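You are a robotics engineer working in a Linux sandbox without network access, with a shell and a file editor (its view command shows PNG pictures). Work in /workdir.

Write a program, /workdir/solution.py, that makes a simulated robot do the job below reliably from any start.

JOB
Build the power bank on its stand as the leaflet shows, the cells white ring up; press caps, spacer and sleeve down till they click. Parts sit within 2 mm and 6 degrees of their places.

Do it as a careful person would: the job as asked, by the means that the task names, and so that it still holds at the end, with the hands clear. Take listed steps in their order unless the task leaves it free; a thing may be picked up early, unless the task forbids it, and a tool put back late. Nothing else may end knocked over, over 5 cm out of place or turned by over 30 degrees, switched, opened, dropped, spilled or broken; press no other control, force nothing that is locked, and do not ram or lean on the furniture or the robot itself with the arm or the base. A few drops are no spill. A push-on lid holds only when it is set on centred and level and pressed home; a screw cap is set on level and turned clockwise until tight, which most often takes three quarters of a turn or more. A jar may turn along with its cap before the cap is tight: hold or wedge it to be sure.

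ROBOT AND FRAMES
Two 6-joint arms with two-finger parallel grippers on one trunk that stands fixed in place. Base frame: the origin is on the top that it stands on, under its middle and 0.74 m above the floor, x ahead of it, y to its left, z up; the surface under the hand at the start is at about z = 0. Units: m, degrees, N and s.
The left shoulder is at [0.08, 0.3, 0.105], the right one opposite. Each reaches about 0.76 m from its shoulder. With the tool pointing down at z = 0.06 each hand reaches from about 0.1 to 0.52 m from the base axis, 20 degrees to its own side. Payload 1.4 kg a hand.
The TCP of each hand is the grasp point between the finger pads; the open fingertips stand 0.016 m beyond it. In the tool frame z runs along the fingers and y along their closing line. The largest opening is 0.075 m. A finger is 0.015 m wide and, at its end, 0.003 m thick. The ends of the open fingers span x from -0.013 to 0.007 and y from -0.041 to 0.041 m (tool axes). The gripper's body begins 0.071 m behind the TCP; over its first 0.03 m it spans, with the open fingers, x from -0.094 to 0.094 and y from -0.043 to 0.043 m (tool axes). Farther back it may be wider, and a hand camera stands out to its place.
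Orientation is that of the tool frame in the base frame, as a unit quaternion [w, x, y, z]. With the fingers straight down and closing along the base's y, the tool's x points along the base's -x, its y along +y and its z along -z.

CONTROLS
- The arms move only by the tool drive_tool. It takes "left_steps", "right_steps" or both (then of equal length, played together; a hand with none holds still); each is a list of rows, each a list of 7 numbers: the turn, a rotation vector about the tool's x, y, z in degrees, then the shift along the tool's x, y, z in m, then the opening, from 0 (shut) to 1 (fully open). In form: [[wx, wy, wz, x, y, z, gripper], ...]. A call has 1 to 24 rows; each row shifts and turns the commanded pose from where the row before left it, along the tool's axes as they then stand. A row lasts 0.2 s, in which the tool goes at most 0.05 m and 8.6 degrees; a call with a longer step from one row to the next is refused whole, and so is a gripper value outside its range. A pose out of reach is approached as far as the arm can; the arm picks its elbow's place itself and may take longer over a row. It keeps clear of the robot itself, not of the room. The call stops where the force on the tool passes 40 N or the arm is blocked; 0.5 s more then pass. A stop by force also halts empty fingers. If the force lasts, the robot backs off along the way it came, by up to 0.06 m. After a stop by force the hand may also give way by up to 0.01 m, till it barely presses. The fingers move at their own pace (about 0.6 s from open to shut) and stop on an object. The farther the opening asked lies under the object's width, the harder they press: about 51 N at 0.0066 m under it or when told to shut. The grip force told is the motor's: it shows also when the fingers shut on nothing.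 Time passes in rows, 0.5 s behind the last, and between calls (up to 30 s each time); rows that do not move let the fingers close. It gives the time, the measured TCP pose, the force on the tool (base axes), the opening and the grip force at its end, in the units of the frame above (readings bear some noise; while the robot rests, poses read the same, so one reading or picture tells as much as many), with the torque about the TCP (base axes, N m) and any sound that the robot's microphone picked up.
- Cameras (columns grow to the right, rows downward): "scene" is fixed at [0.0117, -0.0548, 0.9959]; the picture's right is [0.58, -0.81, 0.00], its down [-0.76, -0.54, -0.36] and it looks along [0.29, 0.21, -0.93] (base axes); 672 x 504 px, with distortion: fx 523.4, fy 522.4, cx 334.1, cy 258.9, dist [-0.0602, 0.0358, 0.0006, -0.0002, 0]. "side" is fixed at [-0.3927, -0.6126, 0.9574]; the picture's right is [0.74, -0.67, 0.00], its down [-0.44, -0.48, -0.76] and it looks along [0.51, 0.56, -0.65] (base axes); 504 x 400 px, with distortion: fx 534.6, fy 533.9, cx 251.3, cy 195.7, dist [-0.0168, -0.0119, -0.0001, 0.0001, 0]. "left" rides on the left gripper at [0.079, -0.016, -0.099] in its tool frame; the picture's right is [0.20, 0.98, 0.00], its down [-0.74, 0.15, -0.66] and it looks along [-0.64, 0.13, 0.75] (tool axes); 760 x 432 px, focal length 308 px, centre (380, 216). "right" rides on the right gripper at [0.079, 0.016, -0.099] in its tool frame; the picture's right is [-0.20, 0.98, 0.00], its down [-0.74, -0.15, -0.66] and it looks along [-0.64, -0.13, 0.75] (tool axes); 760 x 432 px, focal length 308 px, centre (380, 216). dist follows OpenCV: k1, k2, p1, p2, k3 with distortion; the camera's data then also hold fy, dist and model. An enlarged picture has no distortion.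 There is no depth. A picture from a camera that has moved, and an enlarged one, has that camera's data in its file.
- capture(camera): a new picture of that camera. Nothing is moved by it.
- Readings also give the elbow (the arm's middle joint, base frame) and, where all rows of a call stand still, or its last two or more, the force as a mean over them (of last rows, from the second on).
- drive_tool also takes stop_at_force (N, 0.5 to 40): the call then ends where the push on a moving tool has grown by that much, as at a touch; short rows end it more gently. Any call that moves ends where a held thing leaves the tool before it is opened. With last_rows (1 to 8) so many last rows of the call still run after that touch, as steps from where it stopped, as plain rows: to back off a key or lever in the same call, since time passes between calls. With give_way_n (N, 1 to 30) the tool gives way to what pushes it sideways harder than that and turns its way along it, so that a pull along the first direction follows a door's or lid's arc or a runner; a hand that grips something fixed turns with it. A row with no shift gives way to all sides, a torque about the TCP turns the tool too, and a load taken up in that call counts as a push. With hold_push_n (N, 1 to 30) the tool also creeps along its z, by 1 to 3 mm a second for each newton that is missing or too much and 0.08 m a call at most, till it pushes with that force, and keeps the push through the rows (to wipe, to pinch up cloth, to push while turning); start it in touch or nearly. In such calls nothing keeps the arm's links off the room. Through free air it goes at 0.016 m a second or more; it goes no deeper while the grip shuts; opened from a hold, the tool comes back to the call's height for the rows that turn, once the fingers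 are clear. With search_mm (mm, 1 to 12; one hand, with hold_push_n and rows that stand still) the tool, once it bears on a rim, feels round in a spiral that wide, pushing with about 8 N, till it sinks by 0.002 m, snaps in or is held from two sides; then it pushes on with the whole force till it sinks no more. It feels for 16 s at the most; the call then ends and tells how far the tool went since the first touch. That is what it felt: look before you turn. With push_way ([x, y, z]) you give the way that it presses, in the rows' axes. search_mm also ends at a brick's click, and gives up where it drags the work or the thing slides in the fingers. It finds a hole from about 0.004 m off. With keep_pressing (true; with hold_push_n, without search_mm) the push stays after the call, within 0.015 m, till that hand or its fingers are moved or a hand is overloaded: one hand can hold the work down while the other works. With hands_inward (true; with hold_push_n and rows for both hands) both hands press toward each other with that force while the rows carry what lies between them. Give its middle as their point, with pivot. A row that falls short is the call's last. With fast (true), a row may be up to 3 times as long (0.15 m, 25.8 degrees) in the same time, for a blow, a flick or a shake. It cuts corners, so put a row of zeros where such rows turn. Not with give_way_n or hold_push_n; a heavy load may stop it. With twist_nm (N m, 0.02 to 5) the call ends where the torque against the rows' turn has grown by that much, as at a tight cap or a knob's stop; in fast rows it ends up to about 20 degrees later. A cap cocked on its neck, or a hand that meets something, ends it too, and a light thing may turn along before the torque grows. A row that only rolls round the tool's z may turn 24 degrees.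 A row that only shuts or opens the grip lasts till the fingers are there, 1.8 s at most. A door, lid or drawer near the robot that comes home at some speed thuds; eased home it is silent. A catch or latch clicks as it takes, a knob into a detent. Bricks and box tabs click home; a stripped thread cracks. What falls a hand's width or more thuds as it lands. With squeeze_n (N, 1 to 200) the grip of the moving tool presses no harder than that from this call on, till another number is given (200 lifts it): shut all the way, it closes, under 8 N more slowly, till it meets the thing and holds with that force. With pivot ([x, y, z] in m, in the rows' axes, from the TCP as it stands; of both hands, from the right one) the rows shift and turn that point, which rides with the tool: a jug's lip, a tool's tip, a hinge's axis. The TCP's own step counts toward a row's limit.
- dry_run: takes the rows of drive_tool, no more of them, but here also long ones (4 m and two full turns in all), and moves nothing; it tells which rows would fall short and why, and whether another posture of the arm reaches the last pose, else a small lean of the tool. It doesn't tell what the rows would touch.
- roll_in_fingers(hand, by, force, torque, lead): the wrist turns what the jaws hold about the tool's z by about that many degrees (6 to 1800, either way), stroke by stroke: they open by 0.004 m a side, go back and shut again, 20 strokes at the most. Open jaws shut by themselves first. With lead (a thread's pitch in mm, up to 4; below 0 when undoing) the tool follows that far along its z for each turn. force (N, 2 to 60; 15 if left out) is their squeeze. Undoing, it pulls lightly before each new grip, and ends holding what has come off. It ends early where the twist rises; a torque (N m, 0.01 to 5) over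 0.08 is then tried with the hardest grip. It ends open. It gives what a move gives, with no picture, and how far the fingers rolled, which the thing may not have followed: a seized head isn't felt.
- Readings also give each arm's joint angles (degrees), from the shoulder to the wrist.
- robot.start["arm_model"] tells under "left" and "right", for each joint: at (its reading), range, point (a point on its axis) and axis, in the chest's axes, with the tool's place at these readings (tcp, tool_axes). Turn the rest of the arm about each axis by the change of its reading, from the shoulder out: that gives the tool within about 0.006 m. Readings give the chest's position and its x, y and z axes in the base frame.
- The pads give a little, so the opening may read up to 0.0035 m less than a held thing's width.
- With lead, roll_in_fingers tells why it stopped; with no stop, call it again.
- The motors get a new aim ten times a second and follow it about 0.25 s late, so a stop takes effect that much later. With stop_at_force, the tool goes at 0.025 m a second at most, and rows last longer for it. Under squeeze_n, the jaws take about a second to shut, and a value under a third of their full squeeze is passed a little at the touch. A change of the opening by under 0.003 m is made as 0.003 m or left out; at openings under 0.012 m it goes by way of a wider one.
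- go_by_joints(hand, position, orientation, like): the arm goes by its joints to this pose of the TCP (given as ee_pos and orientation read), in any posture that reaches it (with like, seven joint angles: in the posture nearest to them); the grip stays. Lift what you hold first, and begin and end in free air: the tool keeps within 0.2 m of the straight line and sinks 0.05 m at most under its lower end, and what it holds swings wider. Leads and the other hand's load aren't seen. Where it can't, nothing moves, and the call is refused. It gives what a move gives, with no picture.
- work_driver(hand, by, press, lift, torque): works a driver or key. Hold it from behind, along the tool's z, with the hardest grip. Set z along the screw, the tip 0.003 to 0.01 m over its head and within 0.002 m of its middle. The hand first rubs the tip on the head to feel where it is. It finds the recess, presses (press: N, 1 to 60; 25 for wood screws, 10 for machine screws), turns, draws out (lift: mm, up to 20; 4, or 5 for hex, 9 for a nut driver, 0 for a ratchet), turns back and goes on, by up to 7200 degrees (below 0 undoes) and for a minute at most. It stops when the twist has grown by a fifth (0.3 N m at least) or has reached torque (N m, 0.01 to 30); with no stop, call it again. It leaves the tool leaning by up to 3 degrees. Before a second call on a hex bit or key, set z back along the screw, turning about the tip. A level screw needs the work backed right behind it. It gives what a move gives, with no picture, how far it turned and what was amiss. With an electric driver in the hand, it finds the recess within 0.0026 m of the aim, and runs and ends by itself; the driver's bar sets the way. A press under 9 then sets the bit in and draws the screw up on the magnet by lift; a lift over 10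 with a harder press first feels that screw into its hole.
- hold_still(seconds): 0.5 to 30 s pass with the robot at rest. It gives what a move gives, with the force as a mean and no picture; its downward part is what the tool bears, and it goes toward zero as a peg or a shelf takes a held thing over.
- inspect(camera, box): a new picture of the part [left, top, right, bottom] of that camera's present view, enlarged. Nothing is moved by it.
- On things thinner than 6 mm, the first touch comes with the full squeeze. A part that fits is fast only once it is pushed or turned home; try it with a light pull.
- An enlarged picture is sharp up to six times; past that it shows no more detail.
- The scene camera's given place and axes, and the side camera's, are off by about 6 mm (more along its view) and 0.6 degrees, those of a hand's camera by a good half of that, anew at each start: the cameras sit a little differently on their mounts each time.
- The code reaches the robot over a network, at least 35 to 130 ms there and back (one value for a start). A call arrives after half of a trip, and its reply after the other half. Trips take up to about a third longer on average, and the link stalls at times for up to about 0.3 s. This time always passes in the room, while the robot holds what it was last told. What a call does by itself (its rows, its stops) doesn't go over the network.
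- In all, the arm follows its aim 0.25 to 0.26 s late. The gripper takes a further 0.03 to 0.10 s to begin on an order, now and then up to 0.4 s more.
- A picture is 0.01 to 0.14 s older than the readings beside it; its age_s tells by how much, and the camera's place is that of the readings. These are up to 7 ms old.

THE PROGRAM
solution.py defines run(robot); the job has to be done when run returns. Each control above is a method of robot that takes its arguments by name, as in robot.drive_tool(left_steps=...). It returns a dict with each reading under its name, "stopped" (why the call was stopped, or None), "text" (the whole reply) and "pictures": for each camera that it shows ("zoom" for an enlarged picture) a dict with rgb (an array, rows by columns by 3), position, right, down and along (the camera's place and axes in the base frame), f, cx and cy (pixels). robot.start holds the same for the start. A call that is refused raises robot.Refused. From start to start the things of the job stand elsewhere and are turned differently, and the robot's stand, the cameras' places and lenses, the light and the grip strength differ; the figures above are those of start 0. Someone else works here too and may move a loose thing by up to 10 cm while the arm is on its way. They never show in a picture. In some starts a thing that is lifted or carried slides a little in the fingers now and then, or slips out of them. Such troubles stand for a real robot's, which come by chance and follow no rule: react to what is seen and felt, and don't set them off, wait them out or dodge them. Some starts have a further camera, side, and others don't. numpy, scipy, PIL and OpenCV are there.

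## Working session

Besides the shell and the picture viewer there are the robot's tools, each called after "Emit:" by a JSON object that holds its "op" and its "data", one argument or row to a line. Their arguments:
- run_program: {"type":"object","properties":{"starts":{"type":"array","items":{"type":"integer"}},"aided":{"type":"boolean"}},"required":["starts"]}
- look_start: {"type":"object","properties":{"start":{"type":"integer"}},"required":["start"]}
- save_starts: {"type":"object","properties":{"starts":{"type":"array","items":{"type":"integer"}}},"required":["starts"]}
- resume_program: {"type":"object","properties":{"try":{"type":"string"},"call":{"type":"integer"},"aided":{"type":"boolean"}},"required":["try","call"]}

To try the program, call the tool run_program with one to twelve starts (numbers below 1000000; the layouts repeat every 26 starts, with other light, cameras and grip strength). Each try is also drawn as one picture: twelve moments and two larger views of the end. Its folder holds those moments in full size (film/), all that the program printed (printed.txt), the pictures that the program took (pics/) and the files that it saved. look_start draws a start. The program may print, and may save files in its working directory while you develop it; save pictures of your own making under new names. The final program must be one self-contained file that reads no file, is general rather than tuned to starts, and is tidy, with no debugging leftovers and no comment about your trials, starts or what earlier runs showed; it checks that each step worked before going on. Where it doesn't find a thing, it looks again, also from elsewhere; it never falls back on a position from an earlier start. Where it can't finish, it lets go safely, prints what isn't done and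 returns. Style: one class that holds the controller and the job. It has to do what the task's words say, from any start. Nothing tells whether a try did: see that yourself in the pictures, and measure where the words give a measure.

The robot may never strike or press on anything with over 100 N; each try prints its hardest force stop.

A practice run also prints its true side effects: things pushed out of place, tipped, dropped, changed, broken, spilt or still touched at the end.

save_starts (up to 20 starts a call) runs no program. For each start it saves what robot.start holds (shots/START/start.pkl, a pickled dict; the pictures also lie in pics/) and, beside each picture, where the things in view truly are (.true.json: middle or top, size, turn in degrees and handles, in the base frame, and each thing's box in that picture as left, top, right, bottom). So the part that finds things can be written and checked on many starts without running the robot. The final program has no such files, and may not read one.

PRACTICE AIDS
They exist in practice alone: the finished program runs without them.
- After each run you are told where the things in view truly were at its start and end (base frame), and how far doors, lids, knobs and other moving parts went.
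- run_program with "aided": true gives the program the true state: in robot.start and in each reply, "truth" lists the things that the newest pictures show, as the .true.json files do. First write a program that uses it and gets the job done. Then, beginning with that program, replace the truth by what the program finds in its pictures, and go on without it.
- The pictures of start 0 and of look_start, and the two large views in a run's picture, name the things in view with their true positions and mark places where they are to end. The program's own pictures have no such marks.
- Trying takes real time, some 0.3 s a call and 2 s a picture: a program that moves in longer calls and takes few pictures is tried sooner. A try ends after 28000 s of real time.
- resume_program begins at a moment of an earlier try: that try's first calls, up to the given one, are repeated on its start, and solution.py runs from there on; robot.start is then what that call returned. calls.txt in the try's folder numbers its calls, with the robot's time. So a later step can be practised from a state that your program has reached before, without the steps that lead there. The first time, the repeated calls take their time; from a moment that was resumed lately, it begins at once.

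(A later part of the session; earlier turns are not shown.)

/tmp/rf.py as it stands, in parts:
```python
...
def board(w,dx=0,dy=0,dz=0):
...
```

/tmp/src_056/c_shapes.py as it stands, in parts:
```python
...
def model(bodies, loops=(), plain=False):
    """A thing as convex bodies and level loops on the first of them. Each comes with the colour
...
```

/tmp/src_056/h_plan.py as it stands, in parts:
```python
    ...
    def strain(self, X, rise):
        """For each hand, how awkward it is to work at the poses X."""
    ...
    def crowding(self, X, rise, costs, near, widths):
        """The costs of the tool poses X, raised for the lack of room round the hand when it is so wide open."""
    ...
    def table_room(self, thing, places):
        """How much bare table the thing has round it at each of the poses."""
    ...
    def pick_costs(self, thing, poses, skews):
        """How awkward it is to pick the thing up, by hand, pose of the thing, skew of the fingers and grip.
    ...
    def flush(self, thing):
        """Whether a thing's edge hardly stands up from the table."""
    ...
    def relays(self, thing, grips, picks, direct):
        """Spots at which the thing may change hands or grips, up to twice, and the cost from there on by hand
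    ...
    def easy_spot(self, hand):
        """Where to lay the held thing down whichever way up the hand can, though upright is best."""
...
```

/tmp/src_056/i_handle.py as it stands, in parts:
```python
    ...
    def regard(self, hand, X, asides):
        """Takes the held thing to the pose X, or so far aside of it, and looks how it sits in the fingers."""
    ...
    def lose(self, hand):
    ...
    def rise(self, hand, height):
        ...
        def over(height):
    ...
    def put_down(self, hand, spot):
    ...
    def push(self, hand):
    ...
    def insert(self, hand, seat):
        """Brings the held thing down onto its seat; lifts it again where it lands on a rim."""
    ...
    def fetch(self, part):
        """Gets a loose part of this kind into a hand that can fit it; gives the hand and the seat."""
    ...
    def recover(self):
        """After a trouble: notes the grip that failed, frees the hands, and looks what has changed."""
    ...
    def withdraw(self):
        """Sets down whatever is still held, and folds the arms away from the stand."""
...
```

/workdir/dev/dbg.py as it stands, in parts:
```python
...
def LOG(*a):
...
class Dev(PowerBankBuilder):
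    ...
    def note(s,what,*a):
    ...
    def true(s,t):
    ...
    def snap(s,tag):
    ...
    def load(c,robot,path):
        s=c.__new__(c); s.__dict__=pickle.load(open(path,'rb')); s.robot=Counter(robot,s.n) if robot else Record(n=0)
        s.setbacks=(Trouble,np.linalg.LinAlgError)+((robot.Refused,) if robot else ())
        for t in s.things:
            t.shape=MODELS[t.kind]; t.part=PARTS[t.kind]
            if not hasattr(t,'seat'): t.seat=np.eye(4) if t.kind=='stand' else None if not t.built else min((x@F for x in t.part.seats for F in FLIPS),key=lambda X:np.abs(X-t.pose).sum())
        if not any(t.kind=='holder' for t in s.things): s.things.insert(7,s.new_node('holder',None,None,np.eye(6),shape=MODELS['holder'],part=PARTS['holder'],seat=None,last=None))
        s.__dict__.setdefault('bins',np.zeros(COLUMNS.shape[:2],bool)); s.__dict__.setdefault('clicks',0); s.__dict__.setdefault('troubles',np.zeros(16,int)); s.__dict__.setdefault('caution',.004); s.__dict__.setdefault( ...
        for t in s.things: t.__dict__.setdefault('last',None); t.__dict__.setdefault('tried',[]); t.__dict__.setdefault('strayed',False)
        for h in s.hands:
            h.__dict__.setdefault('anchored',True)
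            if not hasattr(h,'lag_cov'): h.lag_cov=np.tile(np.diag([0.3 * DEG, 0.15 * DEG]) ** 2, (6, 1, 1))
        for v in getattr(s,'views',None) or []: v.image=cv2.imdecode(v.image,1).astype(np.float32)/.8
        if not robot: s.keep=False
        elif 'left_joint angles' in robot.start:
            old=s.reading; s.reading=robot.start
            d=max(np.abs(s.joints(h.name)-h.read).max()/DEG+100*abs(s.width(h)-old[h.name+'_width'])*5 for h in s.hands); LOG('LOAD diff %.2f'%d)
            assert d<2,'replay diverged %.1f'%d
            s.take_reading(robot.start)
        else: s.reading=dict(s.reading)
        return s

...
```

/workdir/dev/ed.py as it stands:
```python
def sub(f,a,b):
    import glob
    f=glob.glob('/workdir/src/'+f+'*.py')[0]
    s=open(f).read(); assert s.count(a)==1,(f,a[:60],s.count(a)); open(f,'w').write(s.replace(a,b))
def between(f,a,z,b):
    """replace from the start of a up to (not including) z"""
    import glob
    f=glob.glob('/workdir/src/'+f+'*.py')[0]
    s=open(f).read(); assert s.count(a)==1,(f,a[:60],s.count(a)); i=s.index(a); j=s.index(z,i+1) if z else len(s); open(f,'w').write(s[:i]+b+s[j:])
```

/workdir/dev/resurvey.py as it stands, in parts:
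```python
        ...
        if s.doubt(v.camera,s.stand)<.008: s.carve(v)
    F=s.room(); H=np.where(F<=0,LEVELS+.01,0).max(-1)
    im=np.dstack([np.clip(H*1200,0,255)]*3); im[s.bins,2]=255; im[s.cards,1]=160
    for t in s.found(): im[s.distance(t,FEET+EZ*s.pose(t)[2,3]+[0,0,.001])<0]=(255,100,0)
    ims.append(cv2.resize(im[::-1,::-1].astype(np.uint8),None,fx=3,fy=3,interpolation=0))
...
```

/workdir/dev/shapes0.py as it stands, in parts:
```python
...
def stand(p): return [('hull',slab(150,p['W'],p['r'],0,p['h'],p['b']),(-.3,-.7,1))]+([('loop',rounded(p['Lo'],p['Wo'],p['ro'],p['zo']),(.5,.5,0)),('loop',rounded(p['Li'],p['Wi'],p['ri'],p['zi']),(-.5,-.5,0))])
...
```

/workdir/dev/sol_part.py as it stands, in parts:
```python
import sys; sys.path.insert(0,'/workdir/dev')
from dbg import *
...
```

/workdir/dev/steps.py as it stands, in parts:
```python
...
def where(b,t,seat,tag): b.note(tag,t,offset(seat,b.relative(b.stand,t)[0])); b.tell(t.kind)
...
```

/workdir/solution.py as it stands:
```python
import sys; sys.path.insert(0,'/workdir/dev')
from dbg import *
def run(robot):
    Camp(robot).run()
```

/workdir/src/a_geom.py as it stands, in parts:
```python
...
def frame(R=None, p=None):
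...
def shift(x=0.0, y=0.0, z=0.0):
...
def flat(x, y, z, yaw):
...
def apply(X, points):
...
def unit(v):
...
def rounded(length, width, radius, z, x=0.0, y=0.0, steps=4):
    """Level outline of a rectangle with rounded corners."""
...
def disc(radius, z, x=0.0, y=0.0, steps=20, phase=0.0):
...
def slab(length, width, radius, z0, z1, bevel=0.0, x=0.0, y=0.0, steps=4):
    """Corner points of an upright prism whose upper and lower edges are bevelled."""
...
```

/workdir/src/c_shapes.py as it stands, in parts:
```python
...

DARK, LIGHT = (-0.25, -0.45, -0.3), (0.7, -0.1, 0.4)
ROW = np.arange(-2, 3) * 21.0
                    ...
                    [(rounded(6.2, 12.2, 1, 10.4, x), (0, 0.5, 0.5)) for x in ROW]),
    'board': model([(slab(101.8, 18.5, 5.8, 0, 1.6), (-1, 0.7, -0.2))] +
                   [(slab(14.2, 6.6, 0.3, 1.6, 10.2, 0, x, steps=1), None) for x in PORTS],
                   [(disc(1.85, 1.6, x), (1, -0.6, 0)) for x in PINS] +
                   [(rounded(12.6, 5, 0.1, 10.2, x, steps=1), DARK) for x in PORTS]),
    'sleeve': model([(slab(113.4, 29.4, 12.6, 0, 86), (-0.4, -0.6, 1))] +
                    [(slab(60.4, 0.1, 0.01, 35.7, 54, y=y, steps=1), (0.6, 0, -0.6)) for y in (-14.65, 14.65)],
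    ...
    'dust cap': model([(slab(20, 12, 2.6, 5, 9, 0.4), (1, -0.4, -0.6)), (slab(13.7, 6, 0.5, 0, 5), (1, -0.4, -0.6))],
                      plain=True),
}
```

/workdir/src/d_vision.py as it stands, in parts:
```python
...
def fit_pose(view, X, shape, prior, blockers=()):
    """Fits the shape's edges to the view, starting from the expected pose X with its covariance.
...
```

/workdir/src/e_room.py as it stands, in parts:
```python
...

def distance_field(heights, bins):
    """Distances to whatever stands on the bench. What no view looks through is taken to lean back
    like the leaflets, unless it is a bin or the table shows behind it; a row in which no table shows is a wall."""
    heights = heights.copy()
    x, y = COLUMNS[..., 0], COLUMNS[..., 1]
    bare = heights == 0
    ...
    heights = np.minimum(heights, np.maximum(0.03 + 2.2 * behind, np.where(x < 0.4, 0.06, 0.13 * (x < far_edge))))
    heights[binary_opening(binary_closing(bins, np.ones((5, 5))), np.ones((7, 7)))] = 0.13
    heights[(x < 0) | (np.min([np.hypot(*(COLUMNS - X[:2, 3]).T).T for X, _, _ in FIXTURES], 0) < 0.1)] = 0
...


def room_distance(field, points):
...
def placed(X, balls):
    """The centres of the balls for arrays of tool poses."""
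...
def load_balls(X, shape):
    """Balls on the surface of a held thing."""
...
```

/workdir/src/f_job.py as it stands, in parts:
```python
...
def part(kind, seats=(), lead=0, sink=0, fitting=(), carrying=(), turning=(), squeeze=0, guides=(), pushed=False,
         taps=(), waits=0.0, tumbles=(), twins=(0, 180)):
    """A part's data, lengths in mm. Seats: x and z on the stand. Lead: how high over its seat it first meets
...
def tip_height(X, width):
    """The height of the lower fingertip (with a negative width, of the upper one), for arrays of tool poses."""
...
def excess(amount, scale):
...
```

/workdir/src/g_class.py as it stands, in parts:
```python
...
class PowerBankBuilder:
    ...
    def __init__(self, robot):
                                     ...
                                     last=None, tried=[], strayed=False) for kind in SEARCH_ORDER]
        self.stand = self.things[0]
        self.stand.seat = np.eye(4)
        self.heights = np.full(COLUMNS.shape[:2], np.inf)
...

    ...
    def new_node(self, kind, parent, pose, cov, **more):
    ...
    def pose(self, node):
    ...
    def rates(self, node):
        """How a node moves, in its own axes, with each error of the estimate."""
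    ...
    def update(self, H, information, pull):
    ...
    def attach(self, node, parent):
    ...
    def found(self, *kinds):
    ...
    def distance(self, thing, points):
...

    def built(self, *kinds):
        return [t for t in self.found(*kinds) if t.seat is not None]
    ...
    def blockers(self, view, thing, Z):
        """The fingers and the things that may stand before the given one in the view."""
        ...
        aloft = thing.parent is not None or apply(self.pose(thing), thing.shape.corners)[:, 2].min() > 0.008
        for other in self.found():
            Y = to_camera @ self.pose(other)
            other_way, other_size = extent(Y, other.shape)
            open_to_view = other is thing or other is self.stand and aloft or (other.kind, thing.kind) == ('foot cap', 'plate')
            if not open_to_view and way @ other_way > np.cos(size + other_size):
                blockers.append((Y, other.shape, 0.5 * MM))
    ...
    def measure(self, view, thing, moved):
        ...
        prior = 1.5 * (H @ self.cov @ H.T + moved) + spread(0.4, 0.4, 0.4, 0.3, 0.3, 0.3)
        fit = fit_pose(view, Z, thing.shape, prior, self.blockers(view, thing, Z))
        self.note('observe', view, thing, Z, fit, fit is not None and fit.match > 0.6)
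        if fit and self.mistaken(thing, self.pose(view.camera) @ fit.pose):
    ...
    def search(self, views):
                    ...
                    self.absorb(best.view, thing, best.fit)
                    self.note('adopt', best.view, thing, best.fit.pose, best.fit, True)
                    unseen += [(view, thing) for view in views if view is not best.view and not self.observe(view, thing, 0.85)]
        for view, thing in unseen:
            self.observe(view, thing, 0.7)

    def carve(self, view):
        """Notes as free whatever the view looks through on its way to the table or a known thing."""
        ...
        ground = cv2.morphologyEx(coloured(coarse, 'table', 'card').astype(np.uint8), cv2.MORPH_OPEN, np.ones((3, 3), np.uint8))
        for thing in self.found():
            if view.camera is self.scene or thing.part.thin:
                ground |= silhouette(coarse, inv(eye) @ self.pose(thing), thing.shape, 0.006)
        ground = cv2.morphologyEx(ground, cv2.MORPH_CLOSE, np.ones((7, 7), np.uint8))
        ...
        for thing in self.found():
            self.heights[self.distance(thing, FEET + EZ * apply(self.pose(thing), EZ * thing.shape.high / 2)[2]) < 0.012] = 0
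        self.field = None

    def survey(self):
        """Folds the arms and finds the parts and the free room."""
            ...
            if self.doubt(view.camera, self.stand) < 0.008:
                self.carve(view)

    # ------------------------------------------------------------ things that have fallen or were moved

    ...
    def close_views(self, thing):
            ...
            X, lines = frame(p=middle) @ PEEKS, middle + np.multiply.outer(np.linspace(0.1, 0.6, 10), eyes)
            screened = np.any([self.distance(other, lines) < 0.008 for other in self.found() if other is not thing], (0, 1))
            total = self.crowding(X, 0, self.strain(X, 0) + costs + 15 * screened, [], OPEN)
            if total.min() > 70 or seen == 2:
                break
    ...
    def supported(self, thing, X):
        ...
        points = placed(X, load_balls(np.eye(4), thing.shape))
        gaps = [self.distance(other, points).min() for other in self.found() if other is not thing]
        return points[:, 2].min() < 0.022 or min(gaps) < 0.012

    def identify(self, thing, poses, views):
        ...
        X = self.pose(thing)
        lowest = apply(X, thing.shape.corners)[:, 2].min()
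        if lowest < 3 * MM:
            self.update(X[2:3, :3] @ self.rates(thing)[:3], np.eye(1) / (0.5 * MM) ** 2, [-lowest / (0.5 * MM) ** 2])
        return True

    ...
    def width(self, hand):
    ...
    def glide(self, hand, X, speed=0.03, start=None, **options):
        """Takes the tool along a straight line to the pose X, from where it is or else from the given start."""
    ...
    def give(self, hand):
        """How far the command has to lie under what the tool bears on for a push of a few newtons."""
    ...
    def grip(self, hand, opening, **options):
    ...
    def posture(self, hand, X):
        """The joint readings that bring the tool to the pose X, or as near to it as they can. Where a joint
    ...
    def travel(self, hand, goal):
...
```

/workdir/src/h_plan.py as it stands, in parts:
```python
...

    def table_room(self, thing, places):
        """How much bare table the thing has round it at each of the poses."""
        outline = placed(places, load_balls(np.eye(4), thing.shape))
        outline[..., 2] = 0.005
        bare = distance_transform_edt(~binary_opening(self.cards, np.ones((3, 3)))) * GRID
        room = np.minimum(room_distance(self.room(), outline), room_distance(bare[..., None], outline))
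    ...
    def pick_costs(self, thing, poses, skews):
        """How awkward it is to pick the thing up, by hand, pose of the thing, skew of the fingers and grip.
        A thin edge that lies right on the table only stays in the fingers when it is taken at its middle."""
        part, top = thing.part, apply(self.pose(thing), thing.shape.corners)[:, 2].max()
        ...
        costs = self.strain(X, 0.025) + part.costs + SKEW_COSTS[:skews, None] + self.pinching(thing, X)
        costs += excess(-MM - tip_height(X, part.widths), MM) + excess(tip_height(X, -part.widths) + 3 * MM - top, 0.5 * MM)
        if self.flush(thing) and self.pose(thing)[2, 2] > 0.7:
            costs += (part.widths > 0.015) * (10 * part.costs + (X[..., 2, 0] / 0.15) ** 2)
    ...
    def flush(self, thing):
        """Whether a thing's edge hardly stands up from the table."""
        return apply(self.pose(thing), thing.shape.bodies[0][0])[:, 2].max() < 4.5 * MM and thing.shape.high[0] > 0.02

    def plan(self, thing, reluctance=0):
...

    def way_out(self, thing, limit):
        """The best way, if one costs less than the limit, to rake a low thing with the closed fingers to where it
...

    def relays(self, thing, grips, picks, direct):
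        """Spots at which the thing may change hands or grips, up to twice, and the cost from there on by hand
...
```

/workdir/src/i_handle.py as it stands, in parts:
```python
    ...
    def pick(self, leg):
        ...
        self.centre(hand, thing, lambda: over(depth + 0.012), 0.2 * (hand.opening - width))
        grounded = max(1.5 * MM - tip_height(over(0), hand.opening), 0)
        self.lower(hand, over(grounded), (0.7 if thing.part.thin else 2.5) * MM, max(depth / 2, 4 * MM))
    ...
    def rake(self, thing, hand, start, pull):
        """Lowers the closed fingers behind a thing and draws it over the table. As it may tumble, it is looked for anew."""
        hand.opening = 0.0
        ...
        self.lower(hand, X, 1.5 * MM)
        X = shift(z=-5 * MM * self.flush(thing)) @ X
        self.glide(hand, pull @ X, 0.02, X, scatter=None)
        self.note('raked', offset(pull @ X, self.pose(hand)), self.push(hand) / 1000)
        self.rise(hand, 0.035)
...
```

View /workdir/v/a.png

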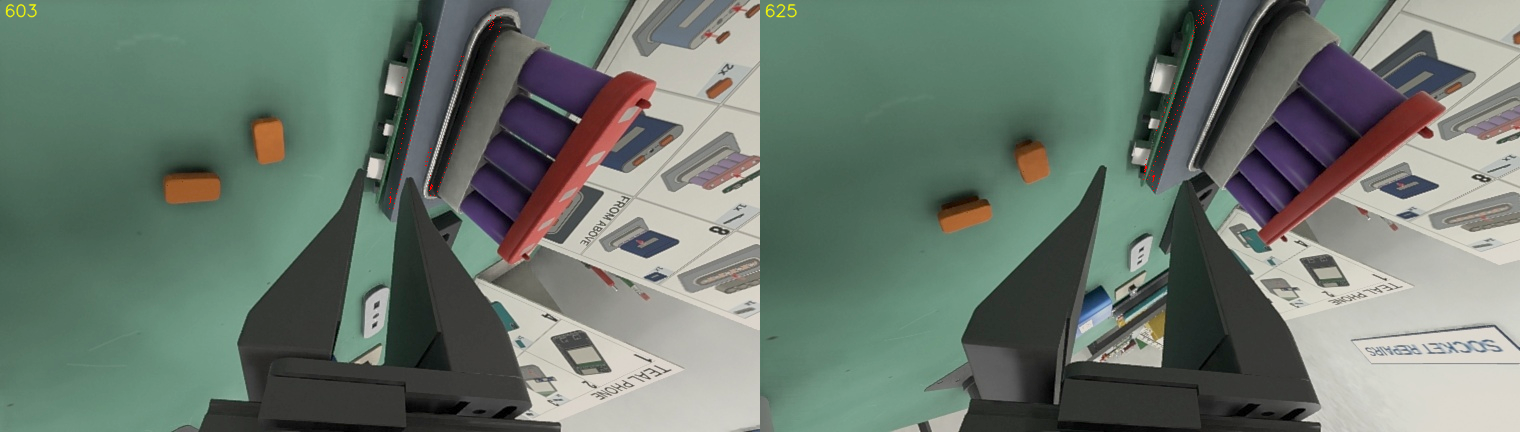

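```bash
cd /workdir; python3 - <<'E'
import sys; sys.path.insert(0,'/workdir/dev')
from ed import *
# board with ports
sub('c','''    'board': model([(slab(101.8, 18.5, 5.8, 0, 1.6), (-1, 0.7, -0.2))] +
                   [(slab(14.2, 6.6, 0.3, 1.6, 10.2, 0, x, steps=1), None) for x in PORTS],
                   [(disc(1.85, 1.6, x), (1, -0.6, 0)) for x in PINS] +
                   [(rounded(12.6, 5, 0.1, 10.2, x, steps=1), DARK) for x in PORTS]),
''','''    'board': board(None),
''')
sub('c','''DARK, LIGHT =''','''def board(port_weights):
    return model([(slab(101.8, 18.5, 5.8, 0, 1.6), (-1, 0.7, -0.2))] +
                 [(slab(14.2, 6.6, 0.3, 1.6, 10.2, 0, x, steps=1), port_weights) for x in PORTS],
                 [(disc(1.85, 1.6, x), (1, -0.6, 0)) for x in PINS] +
                 [(rounded(12.6, 5, 0.1, 10.2, x, steps=1), DARK) for x in PORTS])


DARK, LIGHT =''')
sub('c','''                      plain=True),
}''','''                      plain=True),
}
FALLEN_MODELS = {**MODELS, 'board': board(LIGHT)}  # the walls of the ports are only bright when they face up
CARD_HEIGHT, RIB = 5 * MM, model([(slab(82, 12, 0.1, 5, 13, steps=1), None)])''')
sub('g','''        fit = fit_pose(view, Z, thing.shape, prior, self.blockers(view, thing, Z))
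''','''        shape = thing.shape if self.pose(thing)[2, 2] > 0.7 else FALLEN_MODELS[thing.kind]
        fit = fit_pose(view, Z, shape, prior, self.blockers(view, thing, Z))
''')
sub('g','''            total = self.crowding(X, 0, self.strain(X, 0) + costs + 15 * screened, [], OPEN)
''','''            edge_on = excess(0.4 - np.abs(unit(eyes) @ self.pose(thing)[:3, 2]), 0.15) * (thing.kind in ('plate', 'board'))
            total = self.crowding(X, 0, self.strain(X, 0) + costs + 15 * screened + edge_on, [], OPEN)
''')
# ribs and floors
sub('g','''        self.stand = self.things[0]
''','''        self.stand, self.ribs = self.things[0], []
''')
sub('g','''    def built(self, *kinds):''','''    def others(self, thing):
        """All that the thing, or the fingers that take it, may come up against."""
        return [other for other in self.found() + self.ribs if other is not thing]

    def floor(self, thing):
        """The height of the broad surface under the thing: the table, the card with the ribs or the stand's base."""
        X = self.pose(thing)
        under = apply(X, thing.shape.middle) * [1, 1, 0]
        carded = room_distance(binary_closing(self.cards, np.ones((7, 7)))[..., None] * 1.0, under[None]) > 0.5
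        floor = self.stand.shape.high[2] if self.distance(self.stand, under + MM * EZ) < 0 else CARD_HEIGHT * carded[0]
        return floor * (apply(X, thing.shape.corners)[:, 2].min() > floor - 3 * MM)

    def built(self, *kinds):''')
sub('g','''                    self.note('adopt', best.view, thing, best.fit.pose, best.fit, True)
''','''                    self.note('adopt', best.view, thing, best.fit.pose, best.fit, True)
                    if thing.part.waits[2, 3] > CARD_HEIGHT:
                        self.ribs.append(self.new_node('rib', thing, inv(thing.part.waits), STILL, shape=RIB))
                        self.attach(self.ribs[-1], None)
''')
sub('g','''        gaps = [self.distance(other, points).min() for other in self.found() if other is not thing]
''','''        gaps = [self.distance(other, points).min() for other in self.others(thing)]
''')
sub('g','''        lowest = apply(X, thing.shape.corners)[:, 2].min()
        if lowest < 3 * MM:
            self.update(X[2:3, :3] @ self.rates(thing)[:3], np.eye(1) / (0.5 * MM) ** 2, [-lowest / (0.5 * MM) ** 2])
''','''        gap = apply(X, thing.shape.corners)[:, 2].min() - self.floor(thing)
        if gap < 3 * MM:
            self.update(X[2:3, :3] @ self.rates(thing)[:3], np.eye(1) / (0.5 * MM) ** 2, [-gap / (0.5 * MM) ** 2])
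''')
sub('g','''        for thing in self.found():
            if all(thing is not h.held for h in self.hands):
''','''        for thing in self.found() + self.ribs:
            if all(thing is not h.held for h in self.hands):
''')
sub('h','''    def table_room(self, thing, places):
        """How much bare table the thing has round it at each of the poses."""
        outline = placed(places, load_balls(np.eye(4), thing.shape))
        outline[..., 2] = 0.005
''','''    def table_room(self, thing, places, floor=0.0):
        """How much bare table the thing has round it at each of the poses."""
        outline = placed(places, load_balls(np.eye(4), thing.shape))
        outline[..., 2] = floor + 0.005
''')
sub('h','''        for other in self.found():
            if other is not thing:
                margin = 0.01 * (other.shape.high[2] > 0.05 or other is self.stand)
                room = np.minimum(room, self.distance(other, outline) - margin)
''','''        for other in self.others(thing):
            margin = 0.01 * (other.shape.high[2] > 0.05 or other is self.stand and not floor)
            room = np.minimum(room, self.distance(other, outline) - margin)
''')
sub('h','''for other in self.found() if other is not thing], (0, 1))''','''for other in self.others(thing)], (0, 1))''')
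sub('h','''        A thin edge that lies right on the table only stays''','''        A thin edge that lies right on its floor only stays''')
sub('h','''        costs += excess(-MM - tip_height(X, part.widths), MM) + excess(tip_height(X, -part.widths) + 3 * MM - top, 0.5 * MM)
''','''        costs += excess(self.floor(thing) - MM - tip_height(X, part.widths), MM)
        costs += excess(tip_height(X, -part.widths) + 3 * MM - top, 0.5 * MM)
''')
sub('h','''        """Whether a thing's edge hardly stands up from the table."""
        return apply(self.pose(thing), thing.shape.bodies[0][0])[:, 2].max() < 4.5 * MM and thing.shape.high[0] > 0.02
''','''        """Whether a thing's edge hardly stands up from its floor."""
        edge = apply(self.pose(thing), thing.shape.bodies[0][0])[:, 2].max()
        return edge < self.floor(thing) + 4.5 * MM and thing.shape.high[0] > 0.02
''')
between('h','''    def way_out(self''','''    def relays(self''','''    def rake_starts(self, thing, way):
        """Poses of the closed fingers for raking the thing along the way, and what their slant costs. They
        go behind the thing, but onto the middle of the plate, which is too flat to be pushed by its edge."""
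        X, starts, fingers = self.pose(thing), RAKES.copy(), placed(RAKES, CLOSED_FINGERS)
        if thing.kind == 'plate':
            starts[:, :3, 3] += apply(X, thing.shape.middle)
            return starts, 10 * (1 + starts[:, 2, 2])
        corners, floor = apply(X, thing.shape.corners), self.floor(thing)
        middle = apply(X, thing.shape.middle) * [1, 1, 0] + EZ * floor
        ahead = np.where(fingers[..., 2] + floor < corners[:, 2].max() + 2 * MM, fingers @ way, -1).max(1)
        starts[:, :3, 3] += middle + np.outer(((corners - middle) @ way).min() - ahead - 5 * MM, way)
        return starts, (ahead / 0.01) ** 2 + 40 * (1 - (unit(RAKES[:, :2, 1]) @ way[:2]) ** 2)

    def way_out(self, thing, limit):
        """The best way, if one costs less than the limit, to rake a low thing with the closed fingers to where it
        is easy to grip however it then is turned: the hand, its pose at the thing, and the shift."""
        X, floor, best = self.pose(thing), self.floor(thing), None
        heights, middle = apply(X, thing.shape.corners)[:, 2] - floor, apply(X, thing.shape.middle) * [1, 1, 0]
        if heights.min() > 3 * MM or heights.max() > 0.03:
            return None
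        for way in (rot(EZ * a * DEG) @ EX for a in range(0, 360, 15)):
            starts, slant = self.rake_starts(thing, way)
            costs = self.crowding(starts, 0.03, self.strain(starts, 0.03) + slant, [thing], 2 * MM)
            chosen = np.argsort(costs.min(0))[:20]
            for length in (0.025, 0.06, 0.1, 0.14)[not floor:]:
                path = np.array([frame(p=way * along) for along in np.linspace(0, length, 6)])
                passes, room = path[1:, None] @ starts[chosen], self.table_room(thing, path @ X, floor)
                total = costs[:, chosen] + excess(min(room[0], 0.008) - room.min(), 3 * MM) + excess(0.04 - room[-1], 0.015) + 15 * length
                if total.min() < limit:
                    ends = np.array([flat(*middle + way * length, a * DEG) @ frame(p=-middle) @ X for a in range(0, 360, 45)])
                    total += self.pick_costs(thing, ends, 1).min((0, 2, 3)).reshape(2, -1).min(0).clip(0, 40).mean()
                    total += self.crowding(passes, 0.03, self.strain(passes, 0.03) / 2, [thing], 2 * MM).max(1)
                if total.min() < limit:
                    h, k = np.unravel_index(total.argmin(), total.shape)
                    limit, best = total.min(), (self.hands[h], inv(X) @ starts[chosen[k]], path[-1])
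        self.note('WAYOUT', thing, limit / 1000, best and best[0].name, best and best[2][:3, 3])
        return best

''')
sub('i','''        grounded = max(1.5 * MM - tip_height(over(0), hand.opening), 0)''','''        grounded = max(self.floor(thing) + 1.5 * MM - tip_height(over(0), hand.opening), 0)''')
sub('i','''        """Lowers the closed fingers behind a thing and draws it over the table. As it may tumble, it is looked for anew."""''','''        """Lowers the closed fingers at a thing and draws it along. As it may tumble, it is looked for anew."""''')
sub('i','''        X = shift(z=-5 * MM * self.flush(thing)) @ X
        self.glide(hand, pull @ X, 0.02, X, scatter=None)
''','''        if thing.kind == 'plate' or self.flush(thing):
            X = shift(z=-2 * MM - self.give(hand)) @ X
            self.glide(hand, X, 0.012, scatter=None)
            self.note('bearing', self.push(hand) / 1000)
        self.glide(hand, pull @ X, 0.02, X, scatter=None)
''')
E
sed -i "s/s.__dict__.setdefault('bins'/s.__dict__.setdefault('ribs',[]); s.__dict__.setdefault('bins'/" dev/dbg.py; cat dev/sol_part.py; cat dev/sol_drop.py; cat dev/mstray.py; cat dev/mall.py
```

```text
import sys; sys.path.insert(0,'/workdir/dev')
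from dbg import *
def run(robot):
    b=Dropper(robot); b.survey(); b.snap('survey')
    caps=b.found('dust cap'); t=min(caps,key=lambda t:np.linalg.norm(b.pose(t)[:3,3]-BASES['left']))
    for c,xy in zip(sorted(b.found('cell'),key=lambda c:np.linalg.norm(b.pose(c)[:2,3]-[.12,.17]))[:2],((.33,-.04),(.37,-.01))):
        try:
            leg=b.plan(c); b.pick(leg); h=leg.hand
            spots,_,tight=b.free_spots(c,[np.eye(4)]); X=spots@inv(c.pose); hh=int(h is b.hands[1])
            cost=b.strain(X,.025)[hh]+tight+100*(spots[:,0,3]<.27); b.put_down(h,spots[cost.argmin()])
        except (Trouble,robot.Refused) as e: print('prep',e); b.recover()
    b.only=t; b.snap('prep')
    for attempt in range(4):
        try:
            if attempt: b.recover()
            if t.pose is None: continue
            hand,seat=b.fetch(t.part); b.true(t); print('fetched',t.kind,attempt)
            b.put_down(hand,b.resting_spot(hand)[0]); break
        except (Trouble,robot.Refused) as e: LOG('TROUBLE2',e); print(e)
import sys; sys.path.insert(0,'/workdir/dev')
from dbg import *
KINDS=["dust cap","plate","board","dust cap","foot cap","cell"]
def run(robot):
    b=Dropper(robot); b.survey(); b.snap('survey')
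    for kind in KINDS:
        part=PARTS[kind]; t=None
        try:
            things=[t for t in b.found(kind) if not hasattr(t,'done')]
            leg=min((b.plan(t) for t in things),key=lambda l:l.cost); b.note('plan',leg); t=leg.thing; t.done=1
            b.pick(leg)
            b.chance=1
            X=b.pose(b.stand)@leg.seat@shift(y=.065,z=.1) if leg.seat is not None else shift(z=.1)@b.resting_spot(leg.hand)[0]
            b.travel(leg.hand,b.posture(leg.hand,X@inv(t.pose)))
        except (Trouble,robot.Refused) as e: LOG('TROUBLE',e)
        b.chance=0
        for attempt in range(3):
            try:
                b.recover()
                if t is None or t.pose is None: continue
                b.only=t
                hand,seat=b.fetch(part)
                b.regard(hand,b.pose(b.stand)@seat@shift(z=.06),(0.065,-0.065)); b.true(t)
                LOG('FETCHED',kind); print('fetched',kind,attempt)
                b.put_down(hand,b.resting_spot(hand)[0]); b.true(t)
                break
            except (Trouble,robot.Refused) as e: LOG('TROUBLE2',e); print(kind,e)
        try: b.let_go()
        except (Trouble,robot.Refused) as e: LOG('TROUBLE3',e)
        for t in b.things:
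            if t.last is not None: t.last=None; t.pose=shift(z=-1) if t.pose is None else t.pose; t.done=1
from mock import *
import collections,time
# mstray.py kind rest(axis,deg) n seed : a part lies at a random place; what does the planner do
kind=sys.argv[1]; axis,deg=eval(sys.argv[2]); dice=np.random.default_rng(int(sys.argv[4]))
order=[k for k in PARTS if PARTS[k].seats]; prev=order[order.index(kind)-1].replace(' ','')+('5' if kind=='bridge' else '1')
if kind=='cell': prev='cell%d'
paths=sorted(glob.glob('runs/05[0-9]*/state_%s.pkl'%(prev%2 if '%' in prev else prev)))
Mock.look_around=lambda s,b:None
def miss(s,t): t.strayed=True
Mock.miss=miss
for i in range(int(sys.argv[3])):
    p=paths[dice.integers(len(paths))]; b=mock(p); b.troubles[:]=10
    L=[t for t in b.found(kind) if t.seat is None]
    if not L: continue
    t=L[0]
    for o in L[1:]: o.seat=None
    while True:
        X=flat(*(b.pose(b.stand)[:2,3]+dice.normal(0,.09,2)),0,dice.uniform(0,6.3))@resting(kind,axis,deg)
        if b.table_room(t,X[None])[0]>-.005: break
    t.pose=X; t.strayed=True; b.loose=lambda part:[t]
    S=[]; note=b.note
    def n(w,*a):
        note(w,*a)
        if w=='plan': S.append('%s%.0f/%.0f%s'%(a[0].hand.name[0],a[0].effort,a[0].cost,'!' if a[0].seat is not None else ''))
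        if w=='WAYOUT' and a[2]: S.append('rake')
        if w=='meeting': S.append('meet%.0f'%(a[1]*1e3))
        if w=='TROUBLE': S.append('<%s>'%a[0])
    b.note=n; k=len(b.built()); b.wanted=lambda:[PARTS[kind]]*(len(b.built())==k); t0=time.time()
    import io,contextlib
    try:
        with contextlib.redirect_stdout(io.StringIO()): b.build()
    except Exception as e: S.append(repr(e)[:60])
    print(p.split('/')[1],f2(X[:2,3]*1e3,0),' '.join(S),'%.0fs'%(time.time()-t0),flush=True)
from mock import *
import collections
seen={}
for p in sorted(glob.glob('runs/0[45]*/state_survey.pkl')): seen[int(p.split('start')[1].split('/')[0])%26]=p
for k in sorted(seen)[int(sys.argv[1])::2]:
    b=mock(seen[k]); N=collections.Counter(); note=b.note; C=[]
    def n(w,*a):
        N[w]+=1; note(w,*a)
        if w=='plan' and a[0].effort>10: C.append('%s %.0f'%(a[0].thing.kind,a[0].effort))
    b.note=n
    try: b.build()
    except Exception as e: print(k,repr(e)[:80])
    print(k,seen[k].split('/')[1],b.robot.n,{w:N[w] for w in('plan','WAYOUT','TROUBLE','meeting') if N[w]},C,flush=True)
```

```bash
cd /workdir; python3 - <<'E'
import sys; sys.path.insert(0,'/workdir/dev')
from ed import *
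sub('e','''def distance_field(''','''def solid(mask):
    """The broad patches of a mask of the bench, with their gaps filled."""
    return binary_opening(binary_closing(mask, np.ones((7, 7))), np.ones((7, 7)))


def distance_field(''')
sub('e','heights[binary_opening(binary_closing(bins, np.ones((5, 5))), np.ones((7, 7)))] = 0.13','heights[bins] = 0.13')
sub('g','''                self.carve(view)
''','''                self.carve(view)
        self.cards, self.bins = solid(self.cards), solid(self.bins)
''')
sub('g','''        carded = room_distance(binary_closing(self.cards, np.ones((7, 7)))[..., None] * 1.0, under[None]) > 0.5
        floor = self.stand.shape.high[2] if self.distance(self.stand, under + MM * EZ) < 0 else CARD_HEIGHT * carded[0]
''','''        floor = CARD_HEIGHT * self.cards.flat[np.linalg.norm(FEET - under, axis=2).argmin()]
        if self.distance(self.stand, under + MM * EZ) < 0:
            floor = self.stand.shape.high[2]
''')
sub('h','distance_transform_edt(~binary_opening(self.cards, np.ones((3, 3))))','distance_transform_edt(~self.cards)')
E
sed -i "s/^    F=s.room()/    s.cards,s.bins=solid(s.cards),solid(s.bins); F=s.room()/; s/for t in s.found(): im/for t in s.found()[:1]+s.ribs: im/" dev/resurvey.py
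cat > dev/sol_ledge.py <<'E'
import sys; sys.path.insert(0,'/workdir/dev')
from dbg import *
KINDS=['plate']
def run(robot):
    b=Dev(robot); b.survey(); b.snap('survey'); rng=np.random.default_rng()
    b.fit(*b.fetch(PARTS['foot cap']))
    for kind in KINDS:
      part=PARTS[kind]; hand=None
      for where in ('rib','stand','rib','stand',None):
        for attempt in range(7):
            try:
                if attempt or hand: b.recover()
                hand,seat=b.fetch(part); t=hand.held
                b.regard(hand,b.pose(b.stand)@seat@shift(z=.06),(0.065,-0.065)); b.true(t)
                print('fetched',kind,attempt); break
            except b.setbacks as e: LOG('TROUBLE',e); print(e)
        else: break
        if where is None: b.put_down(hand,b.easy_spot(hand)); break
        if where=='stand': spots=[b.pose(b.stand)@F@shift(rng.normal(0,.005),s*rng.uniform(.024,.03),.03) for F in FLIPS for s in (1,-1)]
        else: spots=[b.pose(r)@F@shift(rng.normal(0,.008),s*rng.uniform(.018,.022),.018) for r in b.ribs for F in FLIPS for s in (1,-1) if all(b.distance(o,b.pose(r)[:3,3])>.03 for o in b.found() if o is not t)]
        X=np.array(spots)@inv(t.pose); c=b.strain(X,.03)[int(hand is b.hands[1])]+rng.random(len(X)); X=X[c.argmin()]
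        try:
            b.travel(hand,b.posture(hand,shift(z=.02)@X)); b.glide(hand,X); b.grip(hand,b.width(hand)+.01); LOG(b.robot.n,'INJECT',where); b.lose(hand); b.rise(hand,.04)
        except b.setbacks as e: LOG('TROUBLE',e); print('placing',e)
    b.withdraw()
E
cp dev/sol_ledge.py solution.py; export OMP_NUM_THREADS=1; python3 dev/resurvey.py runs/056_start{122,104}/state_search36.pkl;  python3 dev/mstray.py plate "(EX,0)" 3 1
```

```text
054_start91 [399 409] l0/0! 0s
055_start100 [282 196] l14/22 l1/1! 1s
053_start59 [204 245] l1/1! 0s
```

View /workdir/v/a.png

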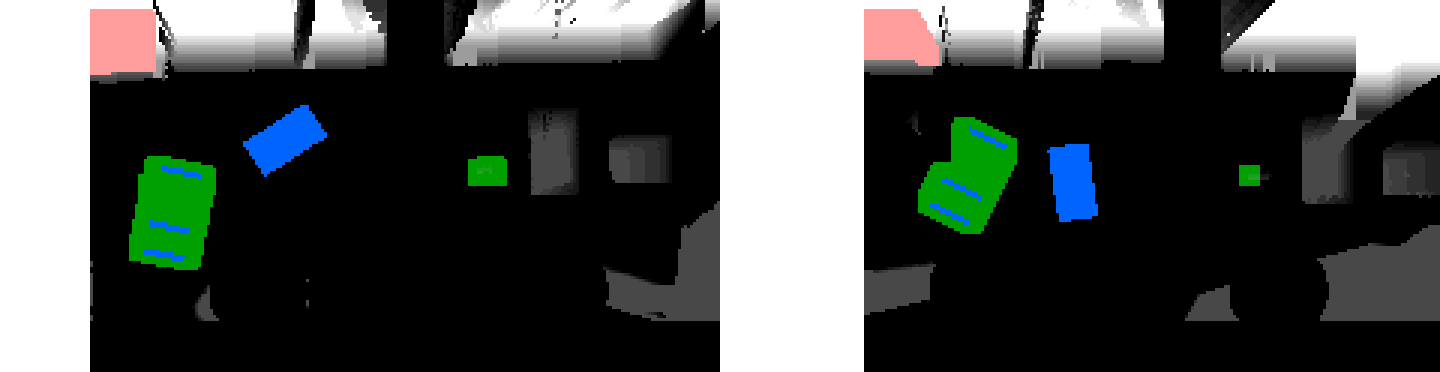

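```bash
cd /workdir; python3 - <<'E'
import sys; sys.path.insert(0,'/workdir/dev')
from ed import *
between('e','def solid(','def distance_field(','''def solid(mask):
    """The broad patches of a mask of the bench, each filled to its convex hull."""
    mask = binary_opening(binary_closing(mask, np.ones((7, 7))), np.ones((7, 7))).astype(np.uint8)
    for contour in cv2.findContours(mask, cv2.RETR_EXTERNAL, cv2.CHAIN_APPROX_SIMPLE)[0]:
        cv2.fillConvexPoly(mask, cv2.convexHull(contour), 1)
    return mask > 0


''')
sub('g','''            self.heights[self.distance(thing, FEET + EZ * apply(self.pose(thing), EZ * thing.shape.high / 2)[2]) < 0.012] = 0
''','''            under = self.distance(thing, FEET + EZ * apply(self.pose(thing), thing.shape.middle)[2]) < 0.012
            self.heights[under], self.bins[under] = 0, False
''')
E
python3 -c "import sys; sys.path.insert(0,'dev'); from dbg import *"
```

```text
(no output)
```

Emit:
{"op": "run_program", "data": {
  "starts": [125,122,119,107],
  "aided": true
}}

```text
start 125: the program ran to its end; ended at 2652 s after 1712 calls; force stops 0; side effects: none; picture: runs/057_start125/film.png
truly, at the start (base frame, m): steel assembly stand middle [0.232, 0.281, 0.009], turned 172.0 degrees; copper contact plate middle [0.298, 0.466, 0.015], turned -100.0 degrees; purple round cell middle [0.054, 0.069, 0.033], turned 85.0 degrees; purple round cell middle [0.1, -0.079, 0.033], turned 6.0 degrees; purple round cell middle [0.367, 0.304, 0.033], turned 6.0 degrees; purple round cell middle [0.489, 0.0, 0.033], turned -167.0 degrees; purple round cell middle [0.422, 0.188, 0.033], turned -131.0 degrees; red cell bridge middle [0.427, 0.295, 0.008], turned 70.0 degrees; green charger board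 middle [0.408, 0.448, 0.018], turned -100.0 degrees; black foot cap middle [0.243, 0.476, 0.018], turned -100.0 degrees; white cell spacer middle [0.157, 0.092, 0.011], turned -6.0 degrees; blue metal sleeve middle [0.424, 0.026, 0.043], turned -83.0 degrees; grey top cap middle [0.44, 0.168, 0.004], turned 47.0 degrees; orange dust cap middle [0.18, 0.135, 0.005], turned 46.0 degrees; orange dust cap middle [0.241, -0.032, 0.005], turned -23.0 degrees; teal phone back middle [0.324, -0.29, 0.031], turned -90.0 degrees
truly, at the end (base frame, m): steel assembly stand middle [0.231, 0.269, 0.009], turned 163.0 degrees; copper contact plate middle [0.295, 0.166, 0.002], turned 30.0 degrees; purple round cell middle [0.054, 0.069, 0.033], turned 85.0 degrees; purple round cell middle [0.1, -0.079, 0.033], turned 6.0 degrees; purple round cell middle [0.367, 0.304, 0.033], turned 6.0 degrees; purple round cell middle [0.489, 0.0, 0.033], turned -167.0 degrees; purple round cell middle [0.422, 0.188, 0.033], turned -131.0 degrees; red cell bridge middle [0.427, 0.295, 0.008], turned 70.0 degrees; green charger board middle [0.411, 0.447, 0.018], turned -99.0 degrees; black foot cap middle [0.231, 0.269, 0.019], turned 163.0 degrees; white cell spacer middle [0.157, 0.092, 0.011], turned -6.0 degrees; blue metal sleeve middle [0.424, 0.026, 0.043], turned -83.0 degrees; grey top cap middle [0.44, 0.168, 0.004], turned 47.0 degrees; orange dust cap middle [0.18, 0.135, 0.005], turned 46.0 degrees; orange dust cap middle [0.241, -0.032, 0.005], turned -23.0 degrees; long parts board middle [0.329, 0.461, 0.007], turned -100.0 degrees
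fetched plate 0
the left fingers have landed on something
the left fingers have landed on something
fetched plate 2
the plate was not gripped well
the plate was not gripped well
the plate is not where it was
fetched plate 3
the left fingers have landed on something
the left fingers have landed on something
the plate was not gripped well
the plate was not gripped well
the left arm was stopped: stopped in row 4 (left hand): the held thing left the tool; the commanded pose is now the measured one
the left arm was stopped: stopped in row 24 (left hand): the held thing left the tool; the commanded pose is now the measured one
fetched plate 6
fetched plate 0

start 122: the program ran to its end; ended at 1949 s after 1240 calls; force stops 0; side effects: none; picture: runs/057_start122/film.png
truly, at the start (base frame, m): steel assembly stand middle [0.363, 0.243, 0.009], turned -59.0 degrees; copper contact plate middle [0.194, 0.476, 0.015], turned -103.0 degrees; purple round cell middle [0.433, 0.385, 0.033], turned -172.0 degrees; purple round cell middle [0.213, -0.026, 0.033], turned 63.0 degrees; purple round cell middle [0.228, 0.132, 0.033], turned 165.0 degrees; purple round cell middle [0.464, 0.233, 0.033], turned 106.0 degrees; purple round cell middle [0.22, 0.09, 0.033], turned 99.0 degrees; red cell bridge middle [0.28, 0.554, 0.011], turned -103.0 degrees; green charger board middle [0.303, 0.451, 0.018], turned -103.0 degrees; black foot cap middle [0.139, 0.488, 0.018], turned -103.0 degrees; white cell spacer middle [0.175, 0.208, 0.011], turned 127.0 degrees; blue metal sleeve middle [0.443, 0.024, 0.015], turned 87.0 degrees; grey top cap middle [0.278, 0.019, 0.004], turned 79.0 degrees; orange dust cap middle [0.199, 0.014, 0.005], turned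 -64.0 degrees; orange dust cap middle [0.387, -0.1, 0.005], turned -19.0 degrees; teal phone back middle [0.324, -0.29, 0.031], turned -90.0 degrees
truly, at the end (base frame, m): steel assembly stand middle [0.358, 0.238, 0.009], turned -57.0 degrees; copper contact plate middle [0.23, 0.248, 0.002], turned -62.0 degrees; purple round cell middle [0.433, 0.385, 0.033], turned -172.0 degrees; purple round cell middle [0.213, -0.026, 0.033], turned 63.0 degrees; purple round cell middle [0.228, 0.132, 0.033], turned 165.0 degrees; purple round cell middle [0.464, 0.233, 0.033], turned 106.0 degrees; purple round cell middle [0.22, 0.09, 0.033], turned 99.0 degrees; red cell bridge middle [0.285, 0.554, 0.011], turned -99.0 degrees; green charger board middle [0.309, 0.45, 0.018], turned -103.0 degrees; black foot cap middle [0.358, 0.238, 0.019], turned 123.0 degrees; white cell spacer middle [0.175, 0.208, 0.011], turned 127.0 degrees; blue metal sleeve middle [0.443, 0.024, 0.015], turned 87.0 degrees; grey top cap middle [0.278, 0.019, 0.004], turned 79.0 degrees; orange dust cap middle [0.199, 0.014, 0.005], turned -64.0 degrees; orange dust cap middle [0.387, -0.1, 0.005], turned -19.0 degrees; long parts board middle [0.229, 0.469, 0.007], turned -103.0 degrees
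fetched plate 0
the left fingers have landed on something
the left fingers have landed on something
fetched plate 2
the plate was not gripped well
fetched plate 1
the plate was not gripped well
the plate was not gripped well
the plate was not gripped well
the plate was not gripped well
the plate was not gripped well
fetched plate 5
the plate was not gripped well
fetched plate 1

start 119: the program ran to its end; ended at 1912 s after 1210 calls; force stops 0; side effects: none; picture: runs/057_start119/film.png
truly, at the start (base frame, m): steel assembly stand middle [0.336, 0.365, 0.009], turned -88.0 degrees; copper contact plate middle [0.295, 0.535, 0.015], turned -90.0 degrees; purple round cell middle [0.249, 0.339, 0.033], turned -53.0 degrees; purple round cell middle [0.419, 0.155, 0.033], turned 44.0 degrees; purple round cell middle [0.213, 0.297, 0.033], turned -76.0 degrees; purple round cell middle [0.417, 0.345, 0.033], turned 153.0 degrees; purple round cell middle [0.179, 0.137, 0.033], turned -27.0 degrees; red cell bridge middle [0.087, 0.548, 0.008], turned -58.0 degrees; green charger board middle [0.407, 0.535, 0.018], turned -90.0 degrees; black foot cap middle [0.239, 0.535, 0.018], turned -90.0 degrees; white cell spacer middle [0.15, 0.221, 0.011], turned 16.0 degrees; blue metal sleeve middle [0.446, 0.042, 0.015], turned -91.0 degrees; grey top cap middle [0.176, 0.408, 0.004], turned 170.0 degrees; orange dust cap middle [0.448, 0.254, 0.005], turned 22.0 degrees; orange dust cap middle [0.289, 0.142, 0.005], turned 78.0 degrees; teal phone back middle [0.324, -0.19, 0.031], turned -90.0 degrees
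truly, at the end (base frame, m): steel assembly stand middle [0.336, 0.365, 0.009], turned -88.0 degrees; copper contact plate middle [0.195, 0.073, 0.002], turned -149.0 degrees; purple round cell middle [0.255, 0.325, 0.009], turned 83.0 degrees; purple round cell middle [0.419, 0.155, 0.033], turned 44.0 degrees; purple round cell middle [0.213, 0.297, 0.033], turned -76.0 degrees; purple round cell middle [0.425, 0.344, 0.033], turned 161.0 degrees; purple round cell middle [0.179, 0.137, 0.033], turned -27.0 degrees; red cell bridge middle [0.087, 0.548, 0.008], turned -58.0 degrees; green charger board middle [0.411, 0.533, 0.018], turned -90.0 degrees; black foot cap middle [0.336, 0.365, 0.019], turned -88.0 degrees; white cell spacer middle [0.15, 0.221, 0.011], turned 16.0 degrees; blue metal sleeve middle [0.446, 0.042, 0.015], turned -91.0 degrees; grey top cap middle [0.176, 0.408, 0.004], turned 170.0 degrees; orange dust cap middle [0.471, 0.243, 0.005], turned 50.0 degrees; orange dust cap middle [0.289, 0.142, 0.005], turned 78.0 degrees; black cell holder middle [0.354, 0.155, 0.008], turned -90.0 degrees
fetched plate 0
the left fingers have landed on something
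the left fingers have landed on something
fetched plate 2
the left arm was stopped: stopped in row 6 (left hand): the held thing left the tool; the commanded pose is now the measured one
the left arm was stopped: stopped in row 17 (left hand): the held thing left the tool; the commanded pose is now the measured one
fetched plate 2
the plate was not gripped well
the plate was not gripped well
the plate was not gripped well
the plate was not gripped well
fetched plate 4
the left fingers have landed on something
fetched plate 1

start 107: the program ran to its end; ended at 2268 s after 1372 calls; force stops 0; side effects: none; picture: runs/057_start107/film.png
truly, at the start (base frame, m): steel assembly stand middle [0.344, 0.017, 0.009], turned 171.0 degrees; copper contact plate middle [0.31, 0.269, 0.015], turned -64.0 degrees; purple round cell middle [0.209, -0.342, 0.033], turned 149.0 degrees; purple round cell middle [0.22, -0.251, 0.033], turned -8.0 degrees; purple round cell middle [0.238, -0.086, 0.033], turned 64.0 degrees; purple round cell middle [0.517, -0.208, 0.033], turned 88.0 degrees; purple round cell middle [0.46, -0.06, 0.033], turned 162.0 degrees; red cell bridge middle [0.254, 0.128, 0.008], turned 10.0 degrees; green charger board middle [0.41, 0.319, 0.018], turned -64.0 degrees; black foot cap middle [0.259, 0.244, 0.018], turned -64.0 degrees; white cell spacer middle [0.114, 0.006, 0.011], turned 109.0 degrees; blue metal sleeve middle [0.421, -0.2, 0.043], turned -84.0 degrees; grey top cap middle [0.128, -0.16, 0.004], turned -98.0 degrees; orange dust cap middle [0.408, -0.288, 0.005], turned 164.0 degrees; orange dust cap middle [0.235, 0.036, 0.005], turned -135.0 degrees; long parts board middle [0.335, 0.282, 0.007],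 turned -64.0 degrees
truly, at the end (base frame, m): steel assembly stand middle [0.344, 0.017, 0.009], turned 171.0 degrees; copper contact plate middle [0.189, 0.199, 0.002], turned -64.0 degrees; purple round cell middle [0.209, -0.342, 0.033], turned 149.0 degrees; purple round cell middle [0.22, -0.251, 0.033], turned -8.0 degrees; purple round cell middle [0.238, -0.086, 0.033], turned 64.0 degrees; purple round cell middle [0.517, -0.208, 0.033], turned 88.0 degrees; purple round cell middle [0.46, -0.06, 0.033], turned 162.0 degrees; red cell bridge middle [0.254, 0.128, 0.008], turned 10.0 degrees; green charger board middle [0.412, 0.319, 0.018], turned -64.0 degrees; black foot cap middle [0.344, 0.017, 0.019], turned -9.0 degrees; white cell spacer middle [0.114, 0.006, 0.011], turned 109.0 degrees; blue metal sleeve middle [0.421, -0.2, 0.043], turned -84.0 degrees; grey top cap middle [0.128, -0.16, 0.004], turned -98.0 degrees; orange dust cap middle [0.408, -0.288, 0.005], turned 164.0 degrees; orange dust cap middle [0.235, 0.036, 0.005], turned -135.0 degrees; long parts board middle [0.337, 0.282, 0.007], turned -64.0 degrees
fetched plate 0
fetched plate 0
the plate was not gripped well
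fetched plate 1
placing the left arm was stopped: stopped in row 6 (left hand): the held thing left the tool; the commanded pose is now the measured one
the left fingers have landed on something
the plate was not gripped well
the left fingers have landed on something
the plate was not gripped well
the plate was not gripped well
the plate was not gripped well
the right arm was stopped: out of reach
```

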